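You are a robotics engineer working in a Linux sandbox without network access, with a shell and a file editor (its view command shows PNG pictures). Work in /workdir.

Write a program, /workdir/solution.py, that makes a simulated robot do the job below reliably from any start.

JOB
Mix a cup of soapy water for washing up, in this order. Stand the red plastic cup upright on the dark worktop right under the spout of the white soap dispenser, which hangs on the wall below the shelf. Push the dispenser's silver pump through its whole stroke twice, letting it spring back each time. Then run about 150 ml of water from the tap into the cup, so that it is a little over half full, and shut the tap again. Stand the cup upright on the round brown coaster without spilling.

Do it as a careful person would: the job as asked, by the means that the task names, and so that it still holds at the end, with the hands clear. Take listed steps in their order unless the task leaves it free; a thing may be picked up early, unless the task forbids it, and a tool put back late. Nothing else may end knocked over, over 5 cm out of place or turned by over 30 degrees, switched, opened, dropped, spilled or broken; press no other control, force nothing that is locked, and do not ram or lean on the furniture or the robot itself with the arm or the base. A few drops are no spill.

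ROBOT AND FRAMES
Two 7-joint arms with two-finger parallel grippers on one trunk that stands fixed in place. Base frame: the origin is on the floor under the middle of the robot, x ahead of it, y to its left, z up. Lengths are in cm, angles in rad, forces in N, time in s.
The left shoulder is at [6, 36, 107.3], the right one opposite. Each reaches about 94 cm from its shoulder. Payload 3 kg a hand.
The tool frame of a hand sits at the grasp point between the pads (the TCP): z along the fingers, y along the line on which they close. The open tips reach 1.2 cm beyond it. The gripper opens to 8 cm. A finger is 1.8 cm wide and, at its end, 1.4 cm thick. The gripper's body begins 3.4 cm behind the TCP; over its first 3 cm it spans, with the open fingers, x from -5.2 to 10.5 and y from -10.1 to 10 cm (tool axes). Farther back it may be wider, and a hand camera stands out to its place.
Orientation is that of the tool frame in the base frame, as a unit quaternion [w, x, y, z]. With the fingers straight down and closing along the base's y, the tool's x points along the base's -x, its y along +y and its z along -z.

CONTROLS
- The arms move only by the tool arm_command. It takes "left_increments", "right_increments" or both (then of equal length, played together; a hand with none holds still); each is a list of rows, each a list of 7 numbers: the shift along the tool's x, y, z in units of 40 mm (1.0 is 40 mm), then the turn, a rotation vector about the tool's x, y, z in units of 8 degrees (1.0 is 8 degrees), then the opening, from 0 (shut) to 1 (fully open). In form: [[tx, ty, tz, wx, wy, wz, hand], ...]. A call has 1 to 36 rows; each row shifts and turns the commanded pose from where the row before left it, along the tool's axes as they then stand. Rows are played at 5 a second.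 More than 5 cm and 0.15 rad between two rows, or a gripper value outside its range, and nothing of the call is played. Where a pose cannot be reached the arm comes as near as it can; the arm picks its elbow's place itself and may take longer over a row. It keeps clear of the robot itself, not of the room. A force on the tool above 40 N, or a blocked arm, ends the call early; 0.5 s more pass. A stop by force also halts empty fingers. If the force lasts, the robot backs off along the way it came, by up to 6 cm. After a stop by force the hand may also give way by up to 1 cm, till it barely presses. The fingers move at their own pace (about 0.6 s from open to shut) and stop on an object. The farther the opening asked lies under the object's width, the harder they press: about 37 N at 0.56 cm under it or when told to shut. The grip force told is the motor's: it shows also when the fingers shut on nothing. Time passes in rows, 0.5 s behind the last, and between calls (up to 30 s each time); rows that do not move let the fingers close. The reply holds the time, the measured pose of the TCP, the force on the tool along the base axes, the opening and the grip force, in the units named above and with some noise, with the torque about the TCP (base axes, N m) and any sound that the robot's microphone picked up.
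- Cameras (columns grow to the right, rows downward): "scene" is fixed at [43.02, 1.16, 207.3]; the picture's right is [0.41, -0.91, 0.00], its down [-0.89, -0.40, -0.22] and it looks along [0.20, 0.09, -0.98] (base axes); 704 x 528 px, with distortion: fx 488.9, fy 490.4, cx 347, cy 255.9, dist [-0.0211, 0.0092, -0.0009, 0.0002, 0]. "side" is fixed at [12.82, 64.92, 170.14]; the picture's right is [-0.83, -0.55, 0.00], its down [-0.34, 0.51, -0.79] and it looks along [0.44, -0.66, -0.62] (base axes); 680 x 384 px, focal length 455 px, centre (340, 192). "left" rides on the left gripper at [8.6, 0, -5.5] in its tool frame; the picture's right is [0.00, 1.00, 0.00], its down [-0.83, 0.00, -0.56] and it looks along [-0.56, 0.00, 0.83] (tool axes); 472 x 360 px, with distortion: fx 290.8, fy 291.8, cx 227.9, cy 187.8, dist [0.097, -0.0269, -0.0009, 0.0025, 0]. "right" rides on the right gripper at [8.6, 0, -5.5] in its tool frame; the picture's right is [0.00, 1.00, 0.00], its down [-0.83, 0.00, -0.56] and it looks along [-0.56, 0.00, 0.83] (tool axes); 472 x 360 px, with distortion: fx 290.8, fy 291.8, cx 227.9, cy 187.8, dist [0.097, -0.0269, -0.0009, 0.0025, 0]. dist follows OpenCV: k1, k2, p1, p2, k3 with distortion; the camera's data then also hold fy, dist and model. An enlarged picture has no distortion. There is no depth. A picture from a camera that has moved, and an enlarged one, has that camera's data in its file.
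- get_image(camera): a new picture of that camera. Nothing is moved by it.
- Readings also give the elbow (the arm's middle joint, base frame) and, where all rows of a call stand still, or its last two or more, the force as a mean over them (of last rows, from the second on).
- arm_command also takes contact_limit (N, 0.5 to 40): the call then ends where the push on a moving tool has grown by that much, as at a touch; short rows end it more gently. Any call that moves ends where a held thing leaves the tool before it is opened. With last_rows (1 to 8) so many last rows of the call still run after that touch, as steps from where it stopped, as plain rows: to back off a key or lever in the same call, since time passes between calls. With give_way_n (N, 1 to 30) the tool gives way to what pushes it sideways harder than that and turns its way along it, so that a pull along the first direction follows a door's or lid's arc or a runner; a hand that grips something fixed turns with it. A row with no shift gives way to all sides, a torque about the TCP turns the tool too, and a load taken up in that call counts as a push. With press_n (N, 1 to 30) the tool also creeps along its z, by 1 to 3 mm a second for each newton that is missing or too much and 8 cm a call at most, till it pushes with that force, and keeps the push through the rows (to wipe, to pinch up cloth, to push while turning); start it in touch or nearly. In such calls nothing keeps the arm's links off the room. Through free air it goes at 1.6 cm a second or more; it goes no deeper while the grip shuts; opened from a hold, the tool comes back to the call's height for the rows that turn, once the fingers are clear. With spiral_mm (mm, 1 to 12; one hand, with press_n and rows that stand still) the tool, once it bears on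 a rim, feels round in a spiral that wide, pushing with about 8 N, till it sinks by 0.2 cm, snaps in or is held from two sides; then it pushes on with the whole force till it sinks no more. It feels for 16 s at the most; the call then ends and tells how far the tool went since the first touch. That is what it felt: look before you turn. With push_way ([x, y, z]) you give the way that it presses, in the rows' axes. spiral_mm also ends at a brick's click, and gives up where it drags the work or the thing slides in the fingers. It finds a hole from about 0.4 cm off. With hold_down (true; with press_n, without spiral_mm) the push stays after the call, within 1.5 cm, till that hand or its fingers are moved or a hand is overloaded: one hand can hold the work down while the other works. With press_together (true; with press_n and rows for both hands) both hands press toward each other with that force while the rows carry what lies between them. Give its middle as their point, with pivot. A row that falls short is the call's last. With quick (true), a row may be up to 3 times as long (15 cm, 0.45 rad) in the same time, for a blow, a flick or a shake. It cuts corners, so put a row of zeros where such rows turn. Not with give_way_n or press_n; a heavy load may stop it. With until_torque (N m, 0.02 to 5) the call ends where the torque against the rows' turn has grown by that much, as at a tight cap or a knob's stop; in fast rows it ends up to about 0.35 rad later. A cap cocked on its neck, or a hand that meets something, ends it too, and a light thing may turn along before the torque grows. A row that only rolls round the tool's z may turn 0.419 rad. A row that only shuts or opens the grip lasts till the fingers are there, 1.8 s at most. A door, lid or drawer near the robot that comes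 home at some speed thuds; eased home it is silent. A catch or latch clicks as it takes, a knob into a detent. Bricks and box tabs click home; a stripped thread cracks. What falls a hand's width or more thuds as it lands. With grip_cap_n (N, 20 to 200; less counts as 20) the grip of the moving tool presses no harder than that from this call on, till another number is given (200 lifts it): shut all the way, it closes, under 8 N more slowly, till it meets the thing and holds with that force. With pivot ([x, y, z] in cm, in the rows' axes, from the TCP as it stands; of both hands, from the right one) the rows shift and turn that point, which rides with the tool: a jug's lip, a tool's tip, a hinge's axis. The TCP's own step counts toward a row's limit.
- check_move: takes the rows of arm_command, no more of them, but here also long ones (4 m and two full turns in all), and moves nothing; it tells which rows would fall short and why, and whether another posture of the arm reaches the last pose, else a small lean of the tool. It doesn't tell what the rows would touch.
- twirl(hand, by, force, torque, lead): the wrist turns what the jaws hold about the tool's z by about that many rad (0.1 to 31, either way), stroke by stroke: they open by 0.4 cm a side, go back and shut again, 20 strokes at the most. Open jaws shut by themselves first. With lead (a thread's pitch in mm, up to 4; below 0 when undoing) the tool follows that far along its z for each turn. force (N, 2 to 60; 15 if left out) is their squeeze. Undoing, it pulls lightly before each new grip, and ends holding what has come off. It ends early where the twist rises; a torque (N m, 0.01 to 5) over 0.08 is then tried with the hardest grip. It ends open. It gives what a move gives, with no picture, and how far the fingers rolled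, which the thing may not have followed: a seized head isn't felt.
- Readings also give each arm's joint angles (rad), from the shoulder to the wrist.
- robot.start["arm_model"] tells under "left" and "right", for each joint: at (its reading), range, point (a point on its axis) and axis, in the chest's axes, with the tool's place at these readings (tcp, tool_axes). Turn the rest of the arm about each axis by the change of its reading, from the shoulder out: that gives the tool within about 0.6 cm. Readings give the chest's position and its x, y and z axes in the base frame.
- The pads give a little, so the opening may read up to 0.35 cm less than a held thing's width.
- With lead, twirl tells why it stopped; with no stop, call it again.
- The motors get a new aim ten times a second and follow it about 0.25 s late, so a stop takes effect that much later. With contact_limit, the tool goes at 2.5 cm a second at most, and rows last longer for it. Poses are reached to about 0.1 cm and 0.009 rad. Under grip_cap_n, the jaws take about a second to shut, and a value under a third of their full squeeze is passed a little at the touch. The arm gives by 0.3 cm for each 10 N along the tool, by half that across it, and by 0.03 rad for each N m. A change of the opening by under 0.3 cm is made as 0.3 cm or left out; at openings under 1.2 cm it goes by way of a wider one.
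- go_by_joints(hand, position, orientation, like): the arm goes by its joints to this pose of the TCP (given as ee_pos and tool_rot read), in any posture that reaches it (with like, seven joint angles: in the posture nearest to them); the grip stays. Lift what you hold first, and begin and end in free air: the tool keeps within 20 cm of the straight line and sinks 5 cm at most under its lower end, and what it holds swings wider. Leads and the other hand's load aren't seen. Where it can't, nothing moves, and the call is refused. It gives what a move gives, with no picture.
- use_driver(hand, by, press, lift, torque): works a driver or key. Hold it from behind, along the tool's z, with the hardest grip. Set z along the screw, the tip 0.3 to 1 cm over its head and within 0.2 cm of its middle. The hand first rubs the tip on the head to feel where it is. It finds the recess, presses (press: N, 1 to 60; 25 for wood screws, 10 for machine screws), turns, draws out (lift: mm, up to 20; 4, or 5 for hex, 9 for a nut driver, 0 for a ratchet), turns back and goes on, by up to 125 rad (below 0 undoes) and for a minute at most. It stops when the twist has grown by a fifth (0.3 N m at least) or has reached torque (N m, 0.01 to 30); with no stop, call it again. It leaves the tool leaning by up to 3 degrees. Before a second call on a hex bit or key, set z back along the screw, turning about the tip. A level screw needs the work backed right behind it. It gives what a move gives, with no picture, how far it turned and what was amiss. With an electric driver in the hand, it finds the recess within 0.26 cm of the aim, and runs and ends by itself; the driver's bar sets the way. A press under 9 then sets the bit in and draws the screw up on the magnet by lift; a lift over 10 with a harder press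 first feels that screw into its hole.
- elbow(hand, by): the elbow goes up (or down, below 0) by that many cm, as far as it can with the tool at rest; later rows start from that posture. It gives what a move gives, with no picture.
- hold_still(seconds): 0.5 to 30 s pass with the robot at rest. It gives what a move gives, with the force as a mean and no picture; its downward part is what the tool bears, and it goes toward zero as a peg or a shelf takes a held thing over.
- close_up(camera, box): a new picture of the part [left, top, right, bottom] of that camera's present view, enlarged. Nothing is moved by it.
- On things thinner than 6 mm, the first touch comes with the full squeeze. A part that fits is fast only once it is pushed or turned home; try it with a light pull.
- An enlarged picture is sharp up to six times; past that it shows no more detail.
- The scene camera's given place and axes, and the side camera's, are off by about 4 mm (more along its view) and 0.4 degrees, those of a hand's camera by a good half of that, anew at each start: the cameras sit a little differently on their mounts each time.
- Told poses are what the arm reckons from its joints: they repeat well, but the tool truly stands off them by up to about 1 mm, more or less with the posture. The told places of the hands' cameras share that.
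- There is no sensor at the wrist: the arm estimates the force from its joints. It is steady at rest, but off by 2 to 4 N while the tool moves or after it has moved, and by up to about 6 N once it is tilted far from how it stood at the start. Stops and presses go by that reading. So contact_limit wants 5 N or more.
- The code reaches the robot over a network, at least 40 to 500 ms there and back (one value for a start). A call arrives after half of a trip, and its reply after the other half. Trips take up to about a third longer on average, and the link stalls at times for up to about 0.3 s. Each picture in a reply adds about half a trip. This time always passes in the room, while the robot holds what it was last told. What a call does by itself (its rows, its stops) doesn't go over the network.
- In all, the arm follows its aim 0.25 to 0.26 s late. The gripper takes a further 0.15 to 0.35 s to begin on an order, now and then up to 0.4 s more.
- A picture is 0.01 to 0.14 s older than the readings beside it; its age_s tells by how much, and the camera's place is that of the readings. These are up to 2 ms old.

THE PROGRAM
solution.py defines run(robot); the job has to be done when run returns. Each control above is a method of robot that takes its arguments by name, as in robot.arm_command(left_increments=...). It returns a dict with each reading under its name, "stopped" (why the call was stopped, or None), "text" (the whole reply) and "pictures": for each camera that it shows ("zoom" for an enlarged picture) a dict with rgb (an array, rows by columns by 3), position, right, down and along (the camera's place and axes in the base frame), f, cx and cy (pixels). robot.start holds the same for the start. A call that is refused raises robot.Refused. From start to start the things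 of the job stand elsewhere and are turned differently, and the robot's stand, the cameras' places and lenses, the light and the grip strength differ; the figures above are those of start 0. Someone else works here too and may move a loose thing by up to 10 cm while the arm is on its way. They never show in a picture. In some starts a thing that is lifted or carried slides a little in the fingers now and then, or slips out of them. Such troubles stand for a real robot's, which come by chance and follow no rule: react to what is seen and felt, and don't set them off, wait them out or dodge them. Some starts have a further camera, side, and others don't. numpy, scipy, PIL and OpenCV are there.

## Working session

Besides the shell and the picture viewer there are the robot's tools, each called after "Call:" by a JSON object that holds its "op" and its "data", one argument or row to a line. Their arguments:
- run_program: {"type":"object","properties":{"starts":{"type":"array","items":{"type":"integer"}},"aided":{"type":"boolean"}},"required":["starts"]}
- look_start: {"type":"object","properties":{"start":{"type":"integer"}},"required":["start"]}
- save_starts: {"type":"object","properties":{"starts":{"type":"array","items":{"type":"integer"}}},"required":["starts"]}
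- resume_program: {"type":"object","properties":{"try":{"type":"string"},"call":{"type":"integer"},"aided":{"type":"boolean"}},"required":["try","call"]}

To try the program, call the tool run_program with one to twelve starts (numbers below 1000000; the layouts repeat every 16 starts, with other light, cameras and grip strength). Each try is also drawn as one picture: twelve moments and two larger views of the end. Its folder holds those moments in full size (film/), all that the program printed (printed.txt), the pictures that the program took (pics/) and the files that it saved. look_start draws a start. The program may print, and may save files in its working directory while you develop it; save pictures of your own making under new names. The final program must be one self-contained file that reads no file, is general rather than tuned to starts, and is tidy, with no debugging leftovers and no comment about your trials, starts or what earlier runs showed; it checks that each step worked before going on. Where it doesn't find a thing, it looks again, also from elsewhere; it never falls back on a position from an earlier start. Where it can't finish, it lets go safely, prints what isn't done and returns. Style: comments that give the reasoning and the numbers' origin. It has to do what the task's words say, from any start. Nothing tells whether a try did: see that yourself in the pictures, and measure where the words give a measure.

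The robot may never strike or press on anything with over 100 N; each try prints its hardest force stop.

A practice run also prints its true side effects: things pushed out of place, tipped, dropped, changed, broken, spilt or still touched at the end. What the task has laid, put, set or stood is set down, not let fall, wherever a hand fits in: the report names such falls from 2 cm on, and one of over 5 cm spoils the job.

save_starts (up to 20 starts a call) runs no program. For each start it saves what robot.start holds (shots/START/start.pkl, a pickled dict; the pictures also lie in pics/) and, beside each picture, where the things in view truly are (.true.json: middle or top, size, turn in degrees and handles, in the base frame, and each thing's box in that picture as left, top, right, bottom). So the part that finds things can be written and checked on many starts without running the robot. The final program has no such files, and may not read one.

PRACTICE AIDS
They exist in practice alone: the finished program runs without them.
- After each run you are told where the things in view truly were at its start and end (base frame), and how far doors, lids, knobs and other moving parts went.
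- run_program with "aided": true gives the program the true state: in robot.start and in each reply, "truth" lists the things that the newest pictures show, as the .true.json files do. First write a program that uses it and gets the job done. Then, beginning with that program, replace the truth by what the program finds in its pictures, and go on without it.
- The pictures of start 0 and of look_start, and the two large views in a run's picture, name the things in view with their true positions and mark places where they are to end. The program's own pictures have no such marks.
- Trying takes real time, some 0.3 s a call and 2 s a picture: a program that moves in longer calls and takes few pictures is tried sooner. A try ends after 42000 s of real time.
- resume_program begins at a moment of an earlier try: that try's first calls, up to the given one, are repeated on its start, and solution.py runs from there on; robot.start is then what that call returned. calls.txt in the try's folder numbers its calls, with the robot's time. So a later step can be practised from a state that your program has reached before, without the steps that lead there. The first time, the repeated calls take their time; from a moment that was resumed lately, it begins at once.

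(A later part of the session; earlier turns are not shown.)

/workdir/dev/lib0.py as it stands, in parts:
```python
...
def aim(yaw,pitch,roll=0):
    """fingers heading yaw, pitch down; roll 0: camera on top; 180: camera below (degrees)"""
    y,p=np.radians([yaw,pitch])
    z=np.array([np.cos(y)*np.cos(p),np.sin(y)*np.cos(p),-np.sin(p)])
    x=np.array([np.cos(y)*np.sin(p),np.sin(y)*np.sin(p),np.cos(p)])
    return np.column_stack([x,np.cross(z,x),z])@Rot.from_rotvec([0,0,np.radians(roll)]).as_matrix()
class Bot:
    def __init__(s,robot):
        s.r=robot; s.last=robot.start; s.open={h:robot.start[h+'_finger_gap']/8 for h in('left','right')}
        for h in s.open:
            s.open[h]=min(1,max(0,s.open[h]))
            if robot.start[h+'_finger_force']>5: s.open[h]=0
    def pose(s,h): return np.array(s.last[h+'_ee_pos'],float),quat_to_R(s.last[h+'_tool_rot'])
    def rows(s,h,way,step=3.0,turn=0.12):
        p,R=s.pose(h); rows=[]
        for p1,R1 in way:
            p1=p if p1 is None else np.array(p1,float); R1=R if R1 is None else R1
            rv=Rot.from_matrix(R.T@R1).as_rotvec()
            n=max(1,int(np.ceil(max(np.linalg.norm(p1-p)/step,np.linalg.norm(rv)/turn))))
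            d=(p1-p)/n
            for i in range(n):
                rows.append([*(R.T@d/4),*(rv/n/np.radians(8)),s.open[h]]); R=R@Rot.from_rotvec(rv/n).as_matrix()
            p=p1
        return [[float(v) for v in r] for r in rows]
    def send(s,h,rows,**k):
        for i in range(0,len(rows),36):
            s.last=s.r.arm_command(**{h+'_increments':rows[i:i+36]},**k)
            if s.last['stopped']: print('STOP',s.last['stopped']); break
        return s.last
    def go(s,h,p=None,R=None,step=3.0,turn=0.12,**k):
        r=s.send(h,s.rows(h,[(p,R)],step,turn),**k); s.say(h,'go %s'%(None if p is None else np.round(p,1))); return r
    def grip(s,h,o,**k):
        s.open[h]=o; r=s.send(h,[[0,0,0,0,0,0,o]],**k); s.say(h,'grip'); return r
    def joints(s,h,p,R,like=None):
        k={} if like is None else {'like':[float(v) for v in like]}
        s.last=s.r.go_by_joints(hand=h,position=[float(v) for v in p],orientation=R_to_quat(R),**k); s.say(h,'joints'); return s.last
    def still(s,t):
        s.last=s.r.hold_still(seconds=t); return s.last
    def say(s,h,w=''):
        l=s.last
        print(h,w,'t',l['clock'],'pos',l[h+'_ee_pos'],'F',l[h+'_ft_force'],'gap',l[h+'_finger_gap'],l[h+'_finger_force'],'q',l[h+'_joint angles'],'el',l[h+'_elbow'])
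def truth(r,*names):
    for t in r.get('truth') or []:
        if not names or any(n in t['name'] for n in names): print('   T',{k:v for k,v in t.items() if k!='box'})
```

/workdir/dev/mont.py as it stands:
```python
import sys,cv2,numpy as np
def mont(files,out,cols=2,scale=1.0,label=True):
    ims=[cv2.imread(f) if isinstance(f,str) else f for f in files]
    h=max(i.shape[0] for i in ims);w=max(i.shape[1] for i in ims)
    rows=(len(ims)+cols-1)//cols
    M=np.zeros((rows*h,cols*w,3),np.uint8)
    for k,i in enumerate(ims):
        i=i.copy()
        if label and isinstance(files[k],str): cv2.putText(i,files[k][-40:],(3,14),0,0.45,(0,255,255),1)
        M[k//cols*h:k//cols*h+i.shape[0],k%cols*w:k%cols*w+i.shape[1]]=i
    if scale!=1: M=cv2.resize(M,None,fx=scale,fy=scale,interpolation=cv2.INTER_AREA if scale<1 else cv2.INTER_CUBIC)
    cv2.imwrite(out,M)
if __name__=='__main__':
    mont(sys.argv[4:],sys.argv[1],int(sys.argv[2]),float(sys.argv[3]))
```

```bash
cd /workdir; sed -e "s/'size'.*'yaw'/ /; s/'handles'.*'now'/ /; s/'name': //" runs/004_start0/printed.txt | cut -c1-190 | head -100; P=runs/004_start0/pics; ls $P | grep png | tr '\n' ' '; python3 dev/mont.py dev/m1.jpg 4 1 $(ls $P/*.png | grep -v -e 000_ -e side -e scene)
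```

```text
left go [ 58  20 112] t 3.5 pos [57.96, 20.05, 112.02] F [-0.5, 0.3, -0.6] gap 8.0 0.1 q [0.527, -0.093, -0.391, 2.121, 0.651, 1.105, -1.733] el [11.61, 36.4, 139.5]
right go [ 50 -12 135] t 6.0 pos [49.97, -11.96, 134.98] F [-1.0, 0.7, -0.3] gap 8.0 0.0 q [0.464, -0.328, -0.003, 1.808, 0.11, 1.333, -0.335] el [3.88, -37.11, 139.91]
right go [ 56  -6 123] t 8.2 pos [56.05, -6.0, 122.98] F [0.6, -0.8, -1.3] gap 8.0 0.1 q [0.592, -0.099, -0.187, 1.897, 0.574, 1.134, -1.328] el [10.89, -34.5, 139.6]
left go [ 60  18 110] t 12.4 pos [59.97, 18.03, 110.01] F [-0.1, 0.3, -0.2] gap 8.0 0.1 q [0.482, 0.044, -0.162, 1.939, 0.003, 1.159, 0.323] el [15.1, 32.81, 138.49]
right go [ 50 -12 135] t 14.9 pos [50.14, -11.97, 134.97] F [-0.2, 0.1, -0.2] gap 8.0 0.0 q [0.538, -0.192, -0.072, 1.602, 0.096, 1.595, -0.663] el [8.11, -35.5, 139.9]
left go [ 37.8  13.9 109.7] t 17.3 pos [37.8, 13.85, 109.73] F [-0.4, -1.4, -0.1] gap 8.0 0.1 q [0.454, -0.642, 0.405, 2.704, -0.661, 0.948, 1.71] el [-7.0, 38.69, 137.12]
left go [ 37.8  13.9 102.7] t 18.9 pos [37.79, 13.93, 102.67] F [0.0, -1.8, -0.6] gap 8.0 0.1 q [0.401, -0.527, 0.454, 2.784, -0.785, 0.806, 1.892] el [-4.09, 36.4, 138.3]
left go [42.2 16.4 99.7] t 21.4 pos [42.2, 16.39, 99.7] F [-1.1, -1.0, -0.5] gap 8.0 0.0 q [0.248, -0.394, 0.436, 2.761, -0.991, 0.679, 1.979] el [0.09, 33.91, 139.29]
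left go [43.9 17.4 99.7] t 22.9 pos [43.89, 17.38, 99.66] F [-2.1, -0.7, -0.2] gap 8.0 0.0 q [0.204, -0.363, 0.421, 2.742, -1.054, 0.654, 1.99] el [1.2, 33.6, 139.51]
left grip t 25.1 pos [43.94, 17.35, 99.65] F [-1.6, -0.8, 0.2] gap 7.18 17.5 q [0.204, -0.361, 0.422, 2.74, -1.054, 0.656, 1.991] el [1.32, 33.52, 139.5]
   T {'plastic cup', 'centre': [44.4, 17.6, 96.0],  : 91.0, 'tilt': 0, 'foot_top_z': [91.0, 101.0]}
[-1.71, -0.59, 0.29]
left go [ 43.9  17.4 101.7] t 30.3 pos [43.89, 17.4, 101.63] F [-0.1, -1.5, -0.9] gap 7.18 16.9 q [0.23, -0.414, 0.4, 2.738, -0.983, 0.677, 1.909] el [-0.3, 34.2, 139.32]
[-0.18, -1.46, -0.88]
   T {'plastic cup', 'centre': [44.4, 17.7, 98.0],  : 91.0, 'tilt': 0, 'foot_top_z': [93.0, 103.0]}
left go [ 77.4  21.  101.7] t 39.1 pos [77.5, 21.07, 101.54] F [-0.7, -1.0, -0.5] gap 7.18 16.9 q [-0.103, 0.436, 0.26, 1.857, -1.185, 0.183, 1.197] el [26.71, 35.98, 132.61]
   T {'plastic cup', 'centre': [78.0, 21.1, 97.9],  : 61.0, 'tilt': 0, 'foot_top_z': [92.9, 102.9]}
left go [ 77.4  21.  100.1] t 41.1 pos [77.44, 20.99, 100.16] F [-0.4, -1.0, 0.4] gap 7.18 16.6 q [-0.075, 0.457, 0.227, 1.85, -1.241, 0.169, 1.258] el [27.3, 35.7, 132.13]
STOP stopped in row 12 (left hand): the force on the tool changed by as much as was asked; the commanded pose now lies on the row's line, as far along as the tool got
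left go [77.4 21.  99.4] t 44.3 pos [77.44, 20.95, 99.63] F [-1.3, -1.4, 1.1] gap 7.18 17.2 q [-0.065, 0.466, 0.215, 1.845, -1.264, 0.164, 1.281] el [27.49, 35.59, 131.91]
left grip t 45.7 pos [77.44, 20.95, 99.62] F [-1.2, -1.4, 0.8] gap 8.0 0.0 q [-0.065, 0.466, 0.215, 1.845, -1.262, 0.164, 1.281] el [27.49, 35.59, 131.91]
left go [75.4 21.  99.7] t 47.2 pos [75.43, 21.07, 99.64] F [0.1, -0.7, 0.3] gap 8.0 0.0 q [-0.044, 0.412, 0.188, 1.911, -1.319, 0.159, 1.356] el [26.1, 35.29, 133.03]
left go [ 69.4  21.  102.7] t 49.0 pos [69.42, 20.99, 102.69] F [-0.3, -0.8, -0.7] gap 8.0 0.0 q [-0.045, 0.208, 0.188, 2.121, -1.337, 0.126, 1.408] el [20.5, 35.1, 136.49]
   T {'plastic cup', 'centre': [78.0, 21.0, 96.0],  : 61.0, 'tilt': 0, 'foot_top_z': [91.0, 101.0]}
left go [ 68.8  21.  121.9] t 51.8 pos [68.88, 20.98, 121.86] F [-0.5, -1.5, -0.6] gap 8.0 0.0 q [-0.093, -0.082, 0.323, 2.07, -0.356, 0.41, 0.506] el [11.4, 33.9, 139.38]
left grip t 56.7 pos [68.86, 20.94, 121.92] F [-0.6, -1.6, -0.5] gap 0.0 20.9 q [-0.093, -0.082, 0.323, 2.07, -0.361, 0.41, 0.51] el [11.4, 33.9, 139.38]
left go [ 75.8  21.  122.2] t 58.8 pos [75.83, 21.1, 122.19] F [0.2, -0.5, -0.9] gap 0.0 20.6 q [-0.354, 0.161, 0.539, 1.794, -2.082, 0.227, 2.058] el [18.7, 36.19, 137.4]
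left go [ 77.   21.  122.2] t 62.1 pos [76.99, 20.87, 122.29] F [0.0, -0.9, -1.1] gap 0.0 20.4 q [-0.346, 0.201, 0.538, 1.752, -2.07, 0.225, 2.028] el [19.9, 36.51, 136.9]
[-0.04, -1.0, -1.09]
   T {'dish soap pump', 'centre': [79.4, 21.0, 121.9],  : -0.0, 'shut_open': [0.0, 1.1]}
left go [ 77.2  21.  122.2] t 64.9 pos [77.21, 20.97, 122.17] F [0.1, -1.2, -0.9] gap 0.0 21.0 q [-0.346, 0.208, 0.538, 1.745, -2.075, 0.225, 2.03] el [20.1, 36.61, 136.81]
[0.06, -1.33, -0.95]
   T {'dish soap pump', 'centre': [79.4, 21.0, 121.9],  : -0.0, 'shut_open': [0.0, 1.1]}
left go [ 77.4  21.  122.2] t 67.8 pos [77.32, 21.05, 122.2] F [-0.5, -1.1, -1.2] gap 0.0 21.6 q [-0.342, 0.211, 0.531, 1.745, -2.033, 0.227, 1.986] el [20.2, 36.61, 136.67]
[-0.34, -1.33, -1.3]
   T {'dish soap pump', 'centre': [79.4, 21.0, 121.9],  : -0.0, 'shut_open': [0.0, 1.1]}
left go [ 77.6  21.  122.2] t 70.6 pos [77.52, 21.05, 122.19] F [-4.5, 0.4, -1.3] gap 0.0 20.6 q [-0.34, 0.218, 0.534, 1.737, -2.054, 0.234, 2.005] el [20.42, 36.62, 136.6]
[-4.53, 0.49, -1.25]
   T {'dish soap pump', 'centre': [79.6, 21.0, 121.9],  : 0.18, 'shut_open': [0.0, 1.1]}
left go [ 77.8  21.  122.2] t 73.4 pos [77.72, 21.03, 122.19] F [-7.1, 1.5, -1.0] gap 0.0 20.3 q [-0.339, 0.223, 0.532, 1.731, -2.051, 0.236, 1.998] el [20.5, 36.7, 136.51]
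[-7.19, 1.61, -1.12]
   T {'dish soap pump', 'centre': [79.7, 21.0, 121.9],  : 0.36, 'shut_open': [0.0, 1.1]}
left go [ 78.   21.  122.2] t 76.3 pos [77.93, 21.03, 122.18] F [-10.5, 2.7, -1.0] gap 0.0 20.8 q [-0.337, 0.232, 0.532, 1.723, -2.046, 0.237, 1.991] el [20.79, 36.7, 136.41]
[-10.46, 2.68, -1.21]
   T {'dish soap pump', 'centre': [80.0, 21.0, 121.9],  : 0.58, 'shut_open': [0.0, 1.1]}
left go [ 78.2  21.  122.2] t 79.1 pos [78.15, 21.05, 122.17] F [-13.3, 3.6, -4.1] gap 0.0 20.5 q [-0.337, 0.239, 0.531, 1.712, -2.042, 0.229, 1.981] el [21.0, 36.8, 136.3]
[-13.33, 3.76, -4.13]
   T {'dish soap pump', 'centre': [80.2, 21.0, 121.9],  : 0.79, 'shut_open': [0.0, 1.1]}
left go [ 78.4  21.  122.2] t 81.9 pos [78.33, 21.04, 122.2] F [-15.9, 3.7, -4.4] gap 0.0 20.5 q [-0.333, 0.246, 0.529, 1.707, -2.03, 0.234, 1.967] el [21.2, 36.79, 136.2]
[-15.83, 3.74, -4.81]
   T {'dish soap pump', 'centre': [80.4, 21.0, 121.9],  : 0.98, 'shut_open': [0.0, 1.1]}
STOP stopped in row 3 (left hand): the force on the tool passed its limit at 40 N (the readings are from after the stop); the commanded pose is now the measured one
left go [ 78.6  21.  122.2] t 84.7 pos [78.05, 21.04, 122.21] F [-12.3, 0.7, -1.3] gap 0.0 0.2 q [-0.335, 0.236, 0.531, 1.717, -2.042, 0.234, 1.983] el [20.88, 36.8, 136.42]
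[-12.98, 0.41, -1.15]
   T {'dish soap pump', 'centre': [80.2, 21.0, 121.9],  : 0.77, 'shut_open': [0.0, 1.1]}
STOP stopped in row 7 (left hand): the force on the tool passed its limit at 40 N (the readings are from after the stop); the commanded pose is now the measured one
left go [ 78.8  21.  122.2] t 88.4 pos [78.13, 21.02, 122.21] F [-12.9, 1.1, -2.0] gap 0.0 0.0 q [-0.335, 0.239, 0.531, 1.716, -2.04, 0.234, 1.981] el [20.98, 36.8, 136.3]
[-12.77, 1.14, -1.35]
   T {'dish soap pump', 'centre': [80.2, 21.0, 121.9],  : 0.77, 'shut_open': [0.0, 1.1]}
STOP stopped in row 7 (left hand): the force on the tool passed its limit at 40 N (the readings are from after the stop); the commanded pose is now the measured one
left go [ 79.   21.  122.2] t 91.9 pos [78.13, 21.02, 122.21] F [-13.2, 0.3, -3.2] gap 0.0 0.1 q [-0.333, 0.237, 0.529, 1.716, -2.035, 0.232, 1.976] el [20.98, 36.8, 136.3]
[-13.11, 0.25, -3.18]
   T {'dish soap pump', 'centre': [80.2, 21.0, 121.9],  : 0.76, 'shut_open': [0.0, 1.1]}
left go [ 79.2  21.  122.2] t 96.4 pos [78.48, 21.01, 122.18] F [-34.5, 4.3, -3.2] gap 0.0 0.0 q [-0.33, 0.253, 0.529, 1.7, -2.033, 0.236, 1.967] el [21.4, 36.88, 136.1]
[-34.37, 4.37, -3.31]
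   T {'dish soap pump', 'centre': [80.5, 21.0, 121.9],  : 1.1, 'shut_open': [0.0, 1.1]}
left go [ 75.8  21.  122.2] t 100.4 pos [77.0, 21.01, 122.07] F [0.3, -1.0, -0.8] gap 0.0 0.0 q [-0.34, 0.201, 0.531, 1.756, -2.059, 0.229, 2.019] el [19.89, 36.49, 136.9]
STOP stopped in row 16 (left hand): the force on the tool passed its limit at 40 N (the readings are from after the stop); the commanded pose is now the measured one
left go [ 79.8  21.  122.2] t 105.3 pos [77.58, 21.0, 122.14] F [-5.4, -2.6, -0.9] gap 0.0 0.1 q [-0.335, 0.22, 0.527, 1.735, -2.054, 0.229, 2.004] el [20.4, 36.6, 136.6]
clock: 105.3
left_ee_pos: [77.58, 21.0, 122.14]
left_tool_rot: [0.609, 0.0, 0.793, 0.0]
left_ft_force: [-5.4, -2.6, -0.9]
left_ft_torque: [0.02, -0.05, 0.57]
left_finger_gap: 0.0
left_finger_force: 0.1
left_joint angles: [-0.335, 0.22, 0.527, 1.735, -2.054, 0.229, 2.004]
left_elbow: [20.4, 36.6, 136.6]
right_ee_pos: [50.06, -12.0, 135.05]
right_tool_rot: [0.074, -0.536, 0.84, 0.047]
right_ft_force: [-0.2, 0.4, 0.4]
right_ft_torque: [-0.19, -0.21, 0.03]
right_finger_gap: 8.0
right_finger_force: 0.0
right_joint angles: [0.536, -0.194, -0.072, 1.602, 0.096, 1.595, -0.661]
right_elbow: [8.0, -35.51, 139.9]
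left joints allow a turn about the tool's z of: [5.76, 0.0]
chest position: [-0.01, 0.0, 107.29]
chest axes: [[1.0, -0.0001, 0.0003], [0.0001, 1.0, 0.0], [-0.0003, 0.0, 1.0]]
stops so far: 4, the hardest at 40 N
stopped in row 16 (left hand): the force on the tool passed its limit at 40 N (the readings are from after the stop); the commanded pose is now the measured one
   T {'dish soap pump', 'centre': [79.6, 21.0, 121.9],  : 0.21, 'shut_open': [0.0, 1.1]}
left go [ 68.8  21.  121.9] t 108.0 pos [68.7, 21.13, 121.87] F [-0.3, -2.0, -0.4] gap 0.0 0.1 q [-1.644, 0.258, 1.922, 2.08, -2.129, 0.4, 1.995] el [13.28, 41.92, 138.6]
left grip t 110.2 pos [68.71, 21.11, 121.86] F [-0.3, -2.0, -0.5] gap 7.98 0.0 q [-1.642, 0.258, 1.92, 2.079, -2.128, 0.398, 1.995] el [13.39, 41.91, 138.59]
left go [ 69.4  21.  102.7] t 113.2 pos [69.42, 21.02, 102.59] F [0.2, -0.3, 0.5] gap 7.98 0.1 q [-0.977, 0.541, 1.262, 2.107, -1.676, 0.518, 1.454] el [22.8, 46.91, 133.09]
left go [75.4 21.  99.7] t 115.5 pos [75.41, 20.95, 99.73] F [-0.7, -1.0, 0.4] gap 7.98 0.1 q [-0.777, 0.728, 1.103, 1.902, -1.721, 0.569, 1.379] el [28.09, 47.4, 128.39]
left go [77.4 21.  99.7] t 116.9 pos [77.39, 21.07, 99.59] F [-0.1, -1.3, -0.5] gap 7.98 0.1 q [-0.742, 0.784, 1.089, 1.831, -1.726, 0.588, 1.339] el [29.39, 47.5, 127.01]
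left grip t 118.6 pos [77.38, 21.04, 99.62] F [0.1, -1.0, -0.7] gap 7.18 17.2 q [-0.742, 0.782, 1.089, 1.833, -1.726, 0.59, 1.34] el [29.39, 47.5, 127.01]
left go [ 77.4  21.  101.7] t 120.5 pos [77.56, 21.01, 101.71] F [-0.3, -1.2, -1.3] gap 7.18 17.1 q [-0.759, 0.757, 1.115, 1.829, -1.669, 0.588, 1.3] el [28.8, 47.4, 127.81]
right go [ 50 -38 128] t 123.2 pos [50.02, -38.01, 127.99] F [-1.7, 2.1, 0.6] gap 8.0 0.0 q [0.246, -0.738, -0.302, 2.419, 0.145, 0.81, -0.545] el [-8.39, -42.1, 135.98]
000_left.png 000_right.png 000_scene.png 000_side.png 005_right.png 008_right.png 013_left.png 016_left.png 019_left.png 024_right.png 027_left.png 034_left.png 037_left.png 072_right.png 087_right.png 091_right.png 097_side.png 098_scene.png 099_right.png 
```

View /workdir/dev/m1.jpg

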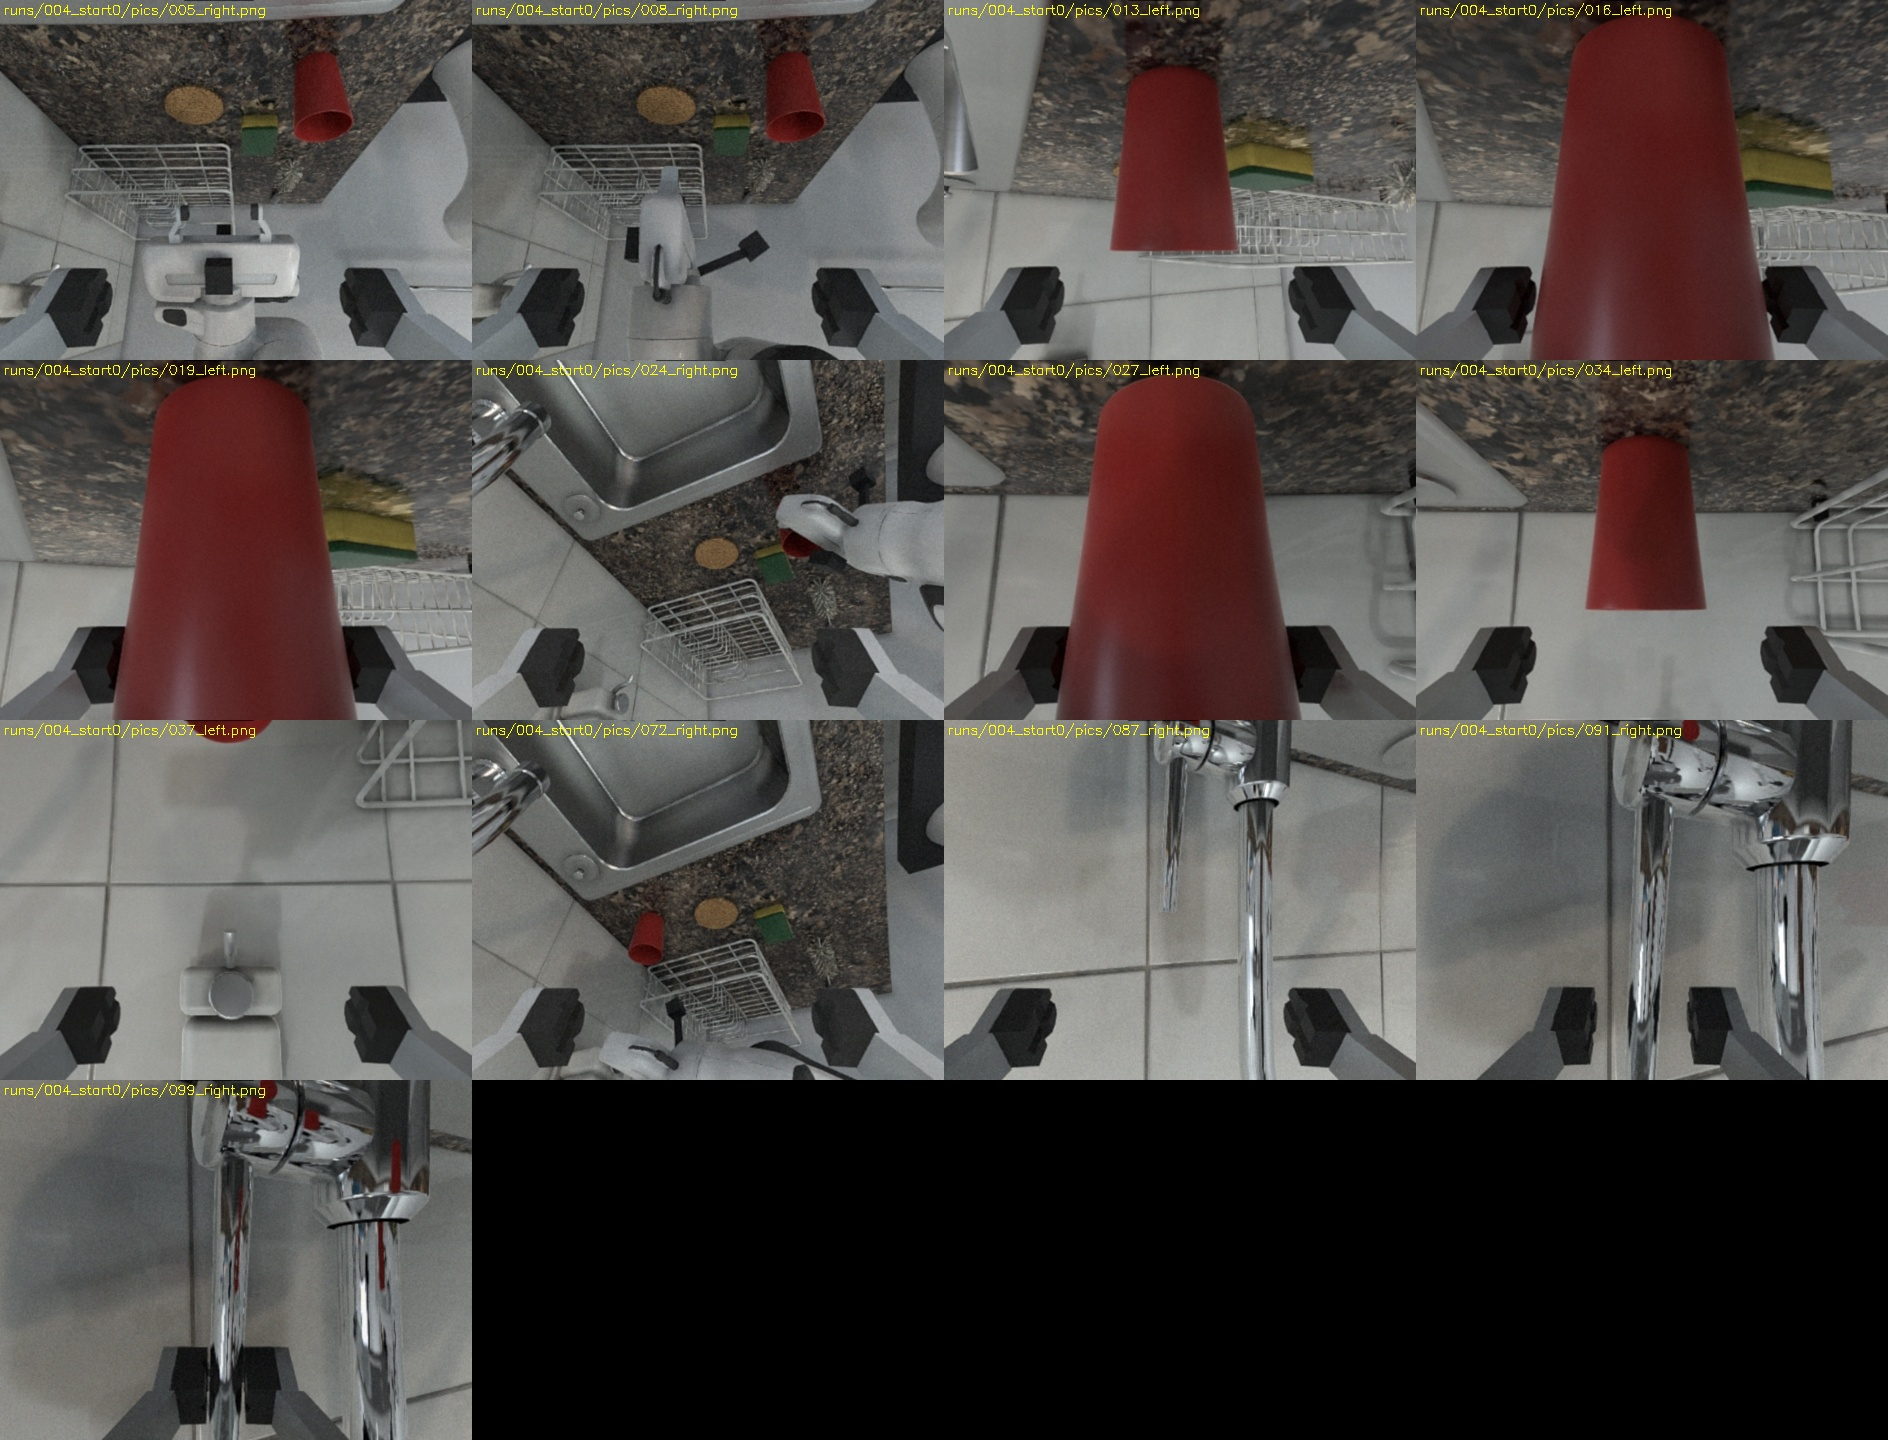

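```bash
cd /workdir; python3 - <<'E'
s=open('dev/lib0.py').read()
s=s.replace("        for h in s.open:\n","        s.cmd={h:s.pose(h) for h in s.open}\n        for h in s.open:\n")
s=s.replace("p,R=s.pose(h); rows=[]","p,R=s.cmd[h]; rows=[]")
s=s.replace("            if s.last['stopped']: print('STOP',s.last['stopped']); break\n","""            if s.last['stopped']: print('STOP',s.last['stopped'][:90]); s.cmd[h]=s.pose(h); break
            p,R=s.cmd[h]
            for r in rows[i:i+36]: p=p+R@np.array(r[:3])*4; R=R@Rot.from_rotvec(np.radians(8)*np.array(r[3:6])).as_matrix()
            s.cmd[h]=(p,R)
            if 'press_n' in k: s.cmd[h]=s.pose(h)
""")
s=s.replace("s.say(h,'joints')","s.cmd[h]=s.pose(h); s.say(h,'joints')")
s=s.replace(",'q',l[h+'_joint angles'],'el',l[h+'_elbow'])",")")
open('dev/lib0.py','w').write(s)
E
cat dev/lib0.py - > solution.py <<'E'
def T(r,n): return [t for t in r['truth'] if t['name']==n][0]
def run(robot):
    b=Bot(robot)
    cup=np.array(T(robot.start,'plastic cup')['centre']); spot=np.array(T(robot.start,'spot under the soap dispenser')['top'])
    off=spot-[78,21,91]
    def tcp(c,yaw,dz=0):
        R=aim(yaw,42,180); return np.array([c[0],c[1],99.1+dz])-0.8*R[:,2],R
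    p,R=tcp(cup,30)
    hd=np.array([R[0,2],R[1,2],0]); hd/=np.linalg.norm(hd)
    b.go('left',p-7*hd+[0,0,10],R)
    b.go('left',p-7*hd+[0,0,3],R)
    b.go('left',p-2*hd,R,step=1)
    b.go('left',p,R,step=0.7)
    b.grip('left',0,grip_cap_n=20)
    b.go('left',p+[0,0,2],R,step=0.5)
    p,R=tcp(spot,0)
    hd=np.array([1.,0,0])
    b.go('left',p+[0,0,2],R,step=1.5)
    b.go('left',p+[0,0,0.4],R,step=0.5)
    b.go('left',p+[0,0,-0.3],R,step=0.07,contact_limit=5)
    b.grip('left',1)
    b.go('left',p-2*hd,R,step=0.7)
    b.go('left',p-8*hd+[0,0,3],R,step=1.5)
    pump=np.array([78.8,21,121.9])+off
    b.go('left',pump-[10,0,0],R)
    b.grip('left',0)
    r=b.go('left',pump-[1.8,0,-0.3],R)
    for n in (8,15,22,29):
        r=b.send('left',[[0,0,0,0,0,0,0]]*8,press_n=n,push_way=[float(v) for v in R[0]]); b.say('left',n); truth(r,'pump')
    print(r['text'].split('chest axes')[1])
    r=b.go('left',pump-[2.3,0,-0.3],R,step=0.4);truth(r,'pump')
    r=b.go('left',pump+[-0.6,0,0.3],R,step=0.2);truth(r,'pump')
    for k in range(2):
        r=b.go('left',b.cmd['left'][0]+[0.7,0,0],R,step=0.02,contact_limit=8);truth(r,'pump')
    r=b.go('left',pump-[2.3,0,-0.3],R,step=0.4);truth(r,'pump')
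    b.go('left',pump-[10,0,0],R,step=1)
    b.grip('left',1)
    b.go('left',p-8*hd+[0,0,3],R,step=2)
    b.go('left',p-2*hd,R,step=1)
    b.go('left',p,R,step=0.7)
    b.grip('left',0,grip_cap_n=20)
    b.go('left',p+[0,0,2],R,step=0.5)
    lev=np.array([82.8,-23.5,104.8])+off
    RR=aim(25,35,180)
    b.go('right',np.array([45,-42,132])+off,aim(25,60,180))
    b.go('right',lev+[-14,-14,6],RR)
    robot.get_image(camera='right')
    r=b.go('right',lev+[-5,-2.5,1],RR); truth(r,'spout')
    b.grip('right',0.4)
    b.go('right',lev-RR[:,2]*0.3,RR,step=1,contact_limit=8)
    b.grip('right',0,grip_cap_n=20)
    b.go('left',*tcp(np.array([60,12,0])+off,-20,2),step=1.5)
    b.go('left',*tcp(np.array([63.8-1.3*.7,-17+1.3*.7,0])+off,-45,2),step=1.5)
    truth(robot.get_image(camera='side'),'lever','cup','spout')
    robot.close_up(camera='side',box=[270,90,450,260])
    r=b.still(1); print(r['clock'],r['left_mean force'])
    piv=np.array([82.8,-21.6,96.2])+off; p0,R0=b.cmd['right']; f0=r['left_mean force'][2]
    def lever(a):
        Q=Rot.from_rotvec([0,-np.radians(a),0]).as_matrix()
        r=b.go('right',piv+Q@(p0-piv),Q@R0,step=0.3); truth(r,'lever'); print(r['text'].split('chest axes')[1][60:])
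    for a in range(2,20,2):
        lever(a)
        for k in range(2):
            r=b.still(0.6); print('   ',a,r['clock'],round((f0-r['left_mean force'][2])*102))
        if f0-r['left_mean force'][2]>1.1: break
    lever(0)
    for k in range(3):
        r=b.still(1); print('   ',r['clock'],round((f0-r['left_mean force'][2])*102))
    r=robot.get_image(camera='scene'); print(r['truth'])
    robot.close_up(camera='scene',box=[430,280,510,340])
    robot.close_up(camera='side',box=[320,170,390,240])
E
```

```text
(no output)
```

Call:
{"op": "run_program", "data": {
  "starts": [0],
  "aided": true
}}

```text
start 0: the program ran to its end; ended at 152 s after 77 calls; force stops 1, the hardest at 40 N; side effects: sink sink tap spout was changed; beaker is still touched; sink sink tap lever is still touched; picture: runs/005_start0/film.png
truly, at the start (base frame, cm): plastic cup middle [44.4, 17.7, 96.0], turned 91.0 degrees; spot under the soap dispenser top [78.0, 21.0, 91.0], turned -90.0 degrees; dish soap pump middle [79.4, 21.0, 121.9], slid to -0.0 (shut 0.0, open 1.1); coaster middle [62.9, 25.2, 91.3], turned 157.0 degrees; tap spout middle [75.0, -17.0, 118.2], turned to 0.0 degrees (shut 0.0, open 60.0)
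truly, at the end (base frame, cm): plastic cup middle [62.1, -5.1, 97.8], turned 26.0 degrees; spot under the soap dispenser top [78.0, 21.0, 91.0], turned -90.0 degrees; dish soap pump middle [79.4, 21.0, 121.9], slid to -0.0 (shut 0.0, open 1.1); coaster middle [62.9, 25.2, 91.3], turned 157.0 degrees; tap lever middle [82.8, -23.0, 98.2], turned to 1.2 degrees (shut 0.0, open 40.0); tap spout middle [75.1, -15.7, 118.2], turned to -9.4 degrees (shut 0.0, open 60.0); plug middle [82.2, 2.0, 92.6], turned -90.0 degrees; sponge middle [51.6, 33.0, 92.6]
truly, parts that move: dish soap pump slides from 0 (shut) to 11 (open) mm: -0 at the start, -0 to 11 on the way, -0 at the end; tap spout turns from 0 (shut) to 60 (open) degrees: 0 at the start, -9.4 to 0 on the way, -9.4 at the end; tap lever turns from 0 (shut) to 40 (open) degrees: 0 at the start, 0 to 17.1 on the way, 1.2 at the end
n': [0.0, 40.0]}

stops so far: 1, the hardest at 40 N
    14 132.3 -3
    14 133.8 -1
right go [ 80.2 -23.6 104.6] t 135.0 pos [80.34, -23.51, 104.56] F [4.8, -1.5, 0.7] gap 1.24 19.8
   T {'name': 'tap lever', 'centre': [82.3, -23.0, 98.1], 'handles': [[80.6, -23.5, 104.5]], 'moves': 'turns', 'axis': [0.0, -1.0, 0.0], 'pivot': [82.8, -21.6, 96.2], 'now': 14.9, 'shut_open': [0.0, 40.0]}
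, 1.0]]
stops so far: 1, the hardest at 40 N
    16 136.5 7
    16 137.9 8
right go [ 79.9 -23.6 104.5] t 139.2 pos [80.06, -23.55, 104.47] F [3.5, -1.5, 0.4] gap 1.24 20.1
   T {'name': 'tap lever', 'centre': [82.2, -23.0, 98.1], 'handles': [[80.3, -23.5, 104.4]], 'moves': 'turns', 'axis': [0.0, -1.0, 0.0], 'pivot': [82.8, -21.6, 96.2], 'now': 17.0, 'shut_open': [0.0, 40.0]}
, 1.0]]
stops so far: 1, the hardest at 40 N
    18 140.6 -8
    18 142.0 -8
right go [ 82.6 -23.6 105. ] t 144.9 pos [82.4, -23.52, 104.92] F [-9.5, -3.5, 0.1] gap 1.22 18.4
   T {'name': 'tap lever', 'centre': [82.7, -23.0, 98.2], 'handles': [[82.6, -23.5, 104.7]], 'moves': 'turns', 'axis': [0.0, -1.0, 0.0], 'pivot': [82.8, -21.6, 96.2], 'now': 1.4, 'shut_open': [0.0, 40.0]}
, 1.0]]
stops so far: 1, the hardest at 40 N
    146.8 11
    148.6 11
    150.4 13
[{'name': 'plastic cup', 'centre': [62.1, -5.1, 97.8], 'size': [7.4, 7.2, 10.0], 'yaw': 26.0, 'tilt': 0, 'foot_top_z': [92.8, 102.9]}, {'name': 'spot under the soap dispenser', 'top': [78.0, 21.0, 91.0], 'size': [15.0, 15.0], 'yaw': -90.0}, {'name': 'dish soap pump', 'centre': [79.4, 21.0, 121.9], 'handles': [[78.8, 21.0, 121.9]], 'moves': 'slides', 'axis': [1.0, 0.0, 0.0], 'now': -0.0, 'shut_open': [0.0, 1.1]}, {'name': 'coaster', 'centre': [62.9, 25.2, 91.3], 'size': [10.0, 10.0, 0.6], 'yaw': 157.0, 'tilt': 0, 'foot_top_z': [91.0, 91.6]}, {'name': 'tap lever', 'centre': [82.8, -23.0, 98.2], 'handles': [[82.6, -23.5, 104.7]], 'moves': 'turns', 'axis': [0.0, -1.0, 0.0], 'pivot': [82.8, -21.6, 96.2], 'now': 1.2, 'shut_open': [0.0, 40.0]}, {'name': 'tap spout', 'centre': [75.1, -15.7, 118.2], 'handles': [[64.1, -13.9, 114.6]], 'moves': 'turns', 'axis': [0.0, 0.0, 1.0], 'pivot': [82.8, -17.0, 100.2], 'now': -9.4, 'shut_open': [0.0, 60.0]}, {'name':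 'plug', 'centre': [82.2, 2.0, 92.6], 'size': [6.8, 6.8, 2.7], 'yaw': -90.0, 'tilt': 0, 'foot_top_z': [91.2, 93.9], 'handles': [[82.2, 2.0, 93.5]]}, {'name': 'sponge', 'centre': [51.6, 33.0, 92.6], 'corners': [[54.6, 28.5, 91.3], [54.6, 37.5, 91.3], [48.6, 37.5, 91.3], [48.6, 28.5, 93.9]], 'top_z': 94.2}]
```

```bash
cd /workdir; cat > dev/pr.sh <<'E'
sed -e "s/'size'.*'yaw'/ /; s/'handles'.*'now'/ /; s/'name': //; s/'shut_open.*//" $1/printed.txt | grep -v -e '^stops so far' -e '^, 1.0' -e '^$' | cut -c1-${2:-150}
E
sh dev/pr.sh runs/005_start0 | sed -n 16,90p; P=runs/005_start0/pics; python3 dev/mont.py dev/m1.jpg 2 0.9 $(ls $P/*.png | grep -v -e 000_ | head -4)
```

```text
left go [ 77.   21.  122.2] t 35.1 pos [77.07, 20.92, 122.2] F [-1.3, -1.6, 0.3] gap 0.0 20.4
left 8 t 37.5 pos [77.44, 20.9, 122.27] F [-6.3, -1.2, -0.9] gap 0.0 20.6
   T {'dish soap pump', 'centre': [79.6, 21.0, 121.9],  : 0.18, 
left 15 t 40.0 pos [77.92, 20.9, 122.25] F [-13.1, -0.5, 0.7] gap 0.0 20.7
   T {'dish soap pump', 'centre': [80.1, 21.0, 121.9],  : 0.67, 
STOP stopped in row 8 (left hand): the force on the tool passed its limit at 40 N (the readings
left 22 t 42.5 pos [78.16, 20.89, 122.25] F [-14.8, 0.6, 2.2] gap 0.0 0.1
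   T {'dish soap pump', 'centre': [80.3, 21.0, 121.9],  : 0.89, 
left 29 t 45.0 pos [78.38, 20.88, 122.26] F [-29.8, 0.6, -0.3] gap 0.0 0.1
   T {'dish soap pump', 'centre': [80.5, 21.0, 121.9],  : 1.1, 
: [[1.0, 0.0, 0.0011], [0.0, 1.0, -0.0001], [-0.0011, 0.0001, 1.0]]
left go [ 76.5  21.  122.2] t 46.8 pos [77.22, 20.97, 122.14] F [-0.3, -1.4, 1.0] gap 0.0 0.0
   T {'dish soap pump', 'centre': [79.4, 21.0, 121.9],  : -0.0, 
left go [ 78.2  21.  122.2] t 49.5 pos [78.37, 21.01, 122.12] F [-20.3, 0.2, -1.7] gap 0.0 0.0
   T {'dish soap pump', 'centre': [80.5, 21.0, 121.9],  : 1.1, 
STOP stopped in row 15 (left hand): the force on the tool changed by as much as was asked; the 
left go [ 78.9  21.  122.2] t 53.2 pos [78.11, 20.99, 122.15] F [-13.7, -0.4, -1.9] gap 0.0 0.1
   T {'dish soap pump', 'centre': [80.2, 21.0, 121.9],  : 0.84, 
STOP stopped in row 31 (left hand): the force on the tool changed by as much as was asked; the 
left go [ 78.8  21.  122.2] t 60.2 pos [78.09, 21.0, 122.13] F [-13.0, -1.4, -1.7] gap 0.0 0.0
   T {'dish soap pump', 'centre': [80.2, 21.0, 121.9],  : 0.83, 
left go [ 76.5  21.  122.2] t 61.8 pos [76.91, 20.91, 122.19] F [0.7, -0.9, -1.0] gap 0.0 0.0
   T {'dish soap pump', 'centre': [79.4, 21.0, 121.9],  : -0.0, 
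left go [ 68.8  21.  121.9] t 64.3 pos [69.18, 21.02, 121.87] F [0.5, -1.1, -0.9] gap 0.0 0.1
left grip t 66.5 pos [69.17, 20.97, 121.88] F [0.3, -1.1, -0.7] gap 7.98 0.1
left go [ 69.4  21.  102.6] t 69.5 pos [69.88, 20.99, 102.59] F [0.7, -1.6, 0.3] gap 7.98 0.1
left go [75.4 21.  99.6] t 71.8 pos [75.85, 20.99, 99.72] F [-1.1, -2.0, -0.2] gap 7.98 0.0
left go [77.4 21.  99.6] t 73.3 pos [77.93, 21.01, 99.74] F [-0.9, -1.8, 0.9] gap 7.98 0.0
left grip t 75.0 pos [77.93, 21.01, 99.74] F [-0.6, -1.5, 0.6] gap 7.29 18.0
left go [ 77.4  21.  101.6] t 76.6 pos [77.96, 21.03, 101.75] F [0.6, -1.1, -1.1] gap 7.29 17.7
right go [ 45. -42. 132.] t 79.9 pos [45.05, -41.93, 131.98] F [-1.3, 0.3, -0.3] gap 8.0 0.1
right go [ 68.8 -37.5 110.8] t 83.7 pos [68.7, -37.45, 110.72] F [-0.5, 0.3, 0.5] gap 8.0 0.0
right go [ 77.8 -26.  105.8] t 86.4 pos [77.75, -25.88, 105.77] F [-1.9, -1.2, -1.0] gap 8.0 0.0
   T {'tap spout', 'centre': [75.0, -17.0, 118.2],  : 0.0, 
right grip t 89.4 pos [77.83, -25.88, 105.77] F [-2.2, -1.6, -1.1] gap 3.17 0.1
right go [ 82.6 -23.6 105. ] t 92.4 pos [82.53, -23.45, 104.86] F [-2.1, -0.3, 0.0] gap 3.17 0.1
right grip t 94.4 pos [82.57, -23.54, 104.9] F [-0.5, -2.0, -0.2] gap 1.24 20.0
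left go [ 59.4  12.2 101.6] t 98.1 pos [59.97, 12.14, 101.57] F [0.4, -0.5, 0.2] gap 7.27 17.7
left go [ 62.5 -15.7 101.6] t 101.4 pos [61.92, -5.09, 101.61] F [-0.6, -0.4, -1.1] gap 7.27 17.3
   T {'plastic cup', 'centre': [62.1, -5.1, 97.9],  : 26.0, 'tilt': 0, 'foot_top_z': [92.8, 102.9]}
   T {'tap lever', 'centre': [82.8, -23.0, 98.2],  : 0.2, 
   T {'tap spout', 'centre': [75.1, -15.7, 118.2],  : -9.4, 
104.4 [-0.39, -0.56, -1.22]
right go [ 82.3 -23.6 105. ] t 105.7 pos [82.33, -23.52, 104.88] F [3.3, -2.0, 0.0] gap 1.22 19.9
   T {'tap lever', 'centre': [82.7, -23.0, 98.2],  : 1.6, 
    2 107.2 3
    2 108.6 4
right go [ 82.  -23.6 104.9] t 110.0 pos [82.08, -23.51, 104.87] F [2.7, -2.7, 0.4] gap 1.24 19.8
   T {'tap lever', 'centre': [82.7, -23.0, 98.2],  : 3.4, 
    4 111.4 -64
    4 112.9 -64
right go [ 81.7 -23.6 104.9] t 114.2 pos [81.79, -23.55, 104.85] F [3.3, -2.2, 0.9] gap 1.22 19.8
   T {'tap lever', 'centre': [82.6, -23.0, 98.2],  : 5.2, 
    6 115.6 -59
    6 117.1 -62
right go [ 81.4 -23.6 104.9] t 118.3 pos [81.49, -23.52, 104.82] F [4.3, -1.4, -0.4] gap 1.22 20.1
   T {'tap lever', 'centre': [82.6, -23.0, 98.2],  : 7.3, 
    8 119.8 -10
    8 121.2 -10
right go [ 81.1 -23.6 104.8] t 122.5 pos [81.2, -23.54, 104.75] F [2.6, -2.0, 0.4] gap 1.24 20.0
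   T {'tap lever', 'centre': [82.5, -23.0, 98.2],  : 9.2, 
    10 124.0 -56
    10 125.4 -57
right go [ 80.8 -23.6 104.7] t 126.7 pos [80.87, -23.53, 104.68] F [3.8, -2.1, 0.5] gap 1.24 20.0
   T {'tap lever', 'centre': [82.4, -23.0, 98.1],  : 11.2, 
    12 128.2 -64
    12 129.6 -62
right go [ 80.5 -23.6 104.7] t 130.9 pos [80.62, -23.52, 104.62] F [5.0, -1.3, 0.2] gap 1.24 19.6
   T {'tap lever', 'centre': [82.4, -23.0, 98.1],  : 13.0, 
    14 132.3 -3
    14 133.8 -1
right go [ 80.2 -23.6 104.6] t 135.0 pos [80.34, -23.51, 104.56] F [4.8, -1.5, 0.7] gap 1.24 19.8
   T {'tap lever', 'centre': [82.3, -23.0, 98.1],  : 14.9, 
    16 136.5 7
    16 137.9 8
```

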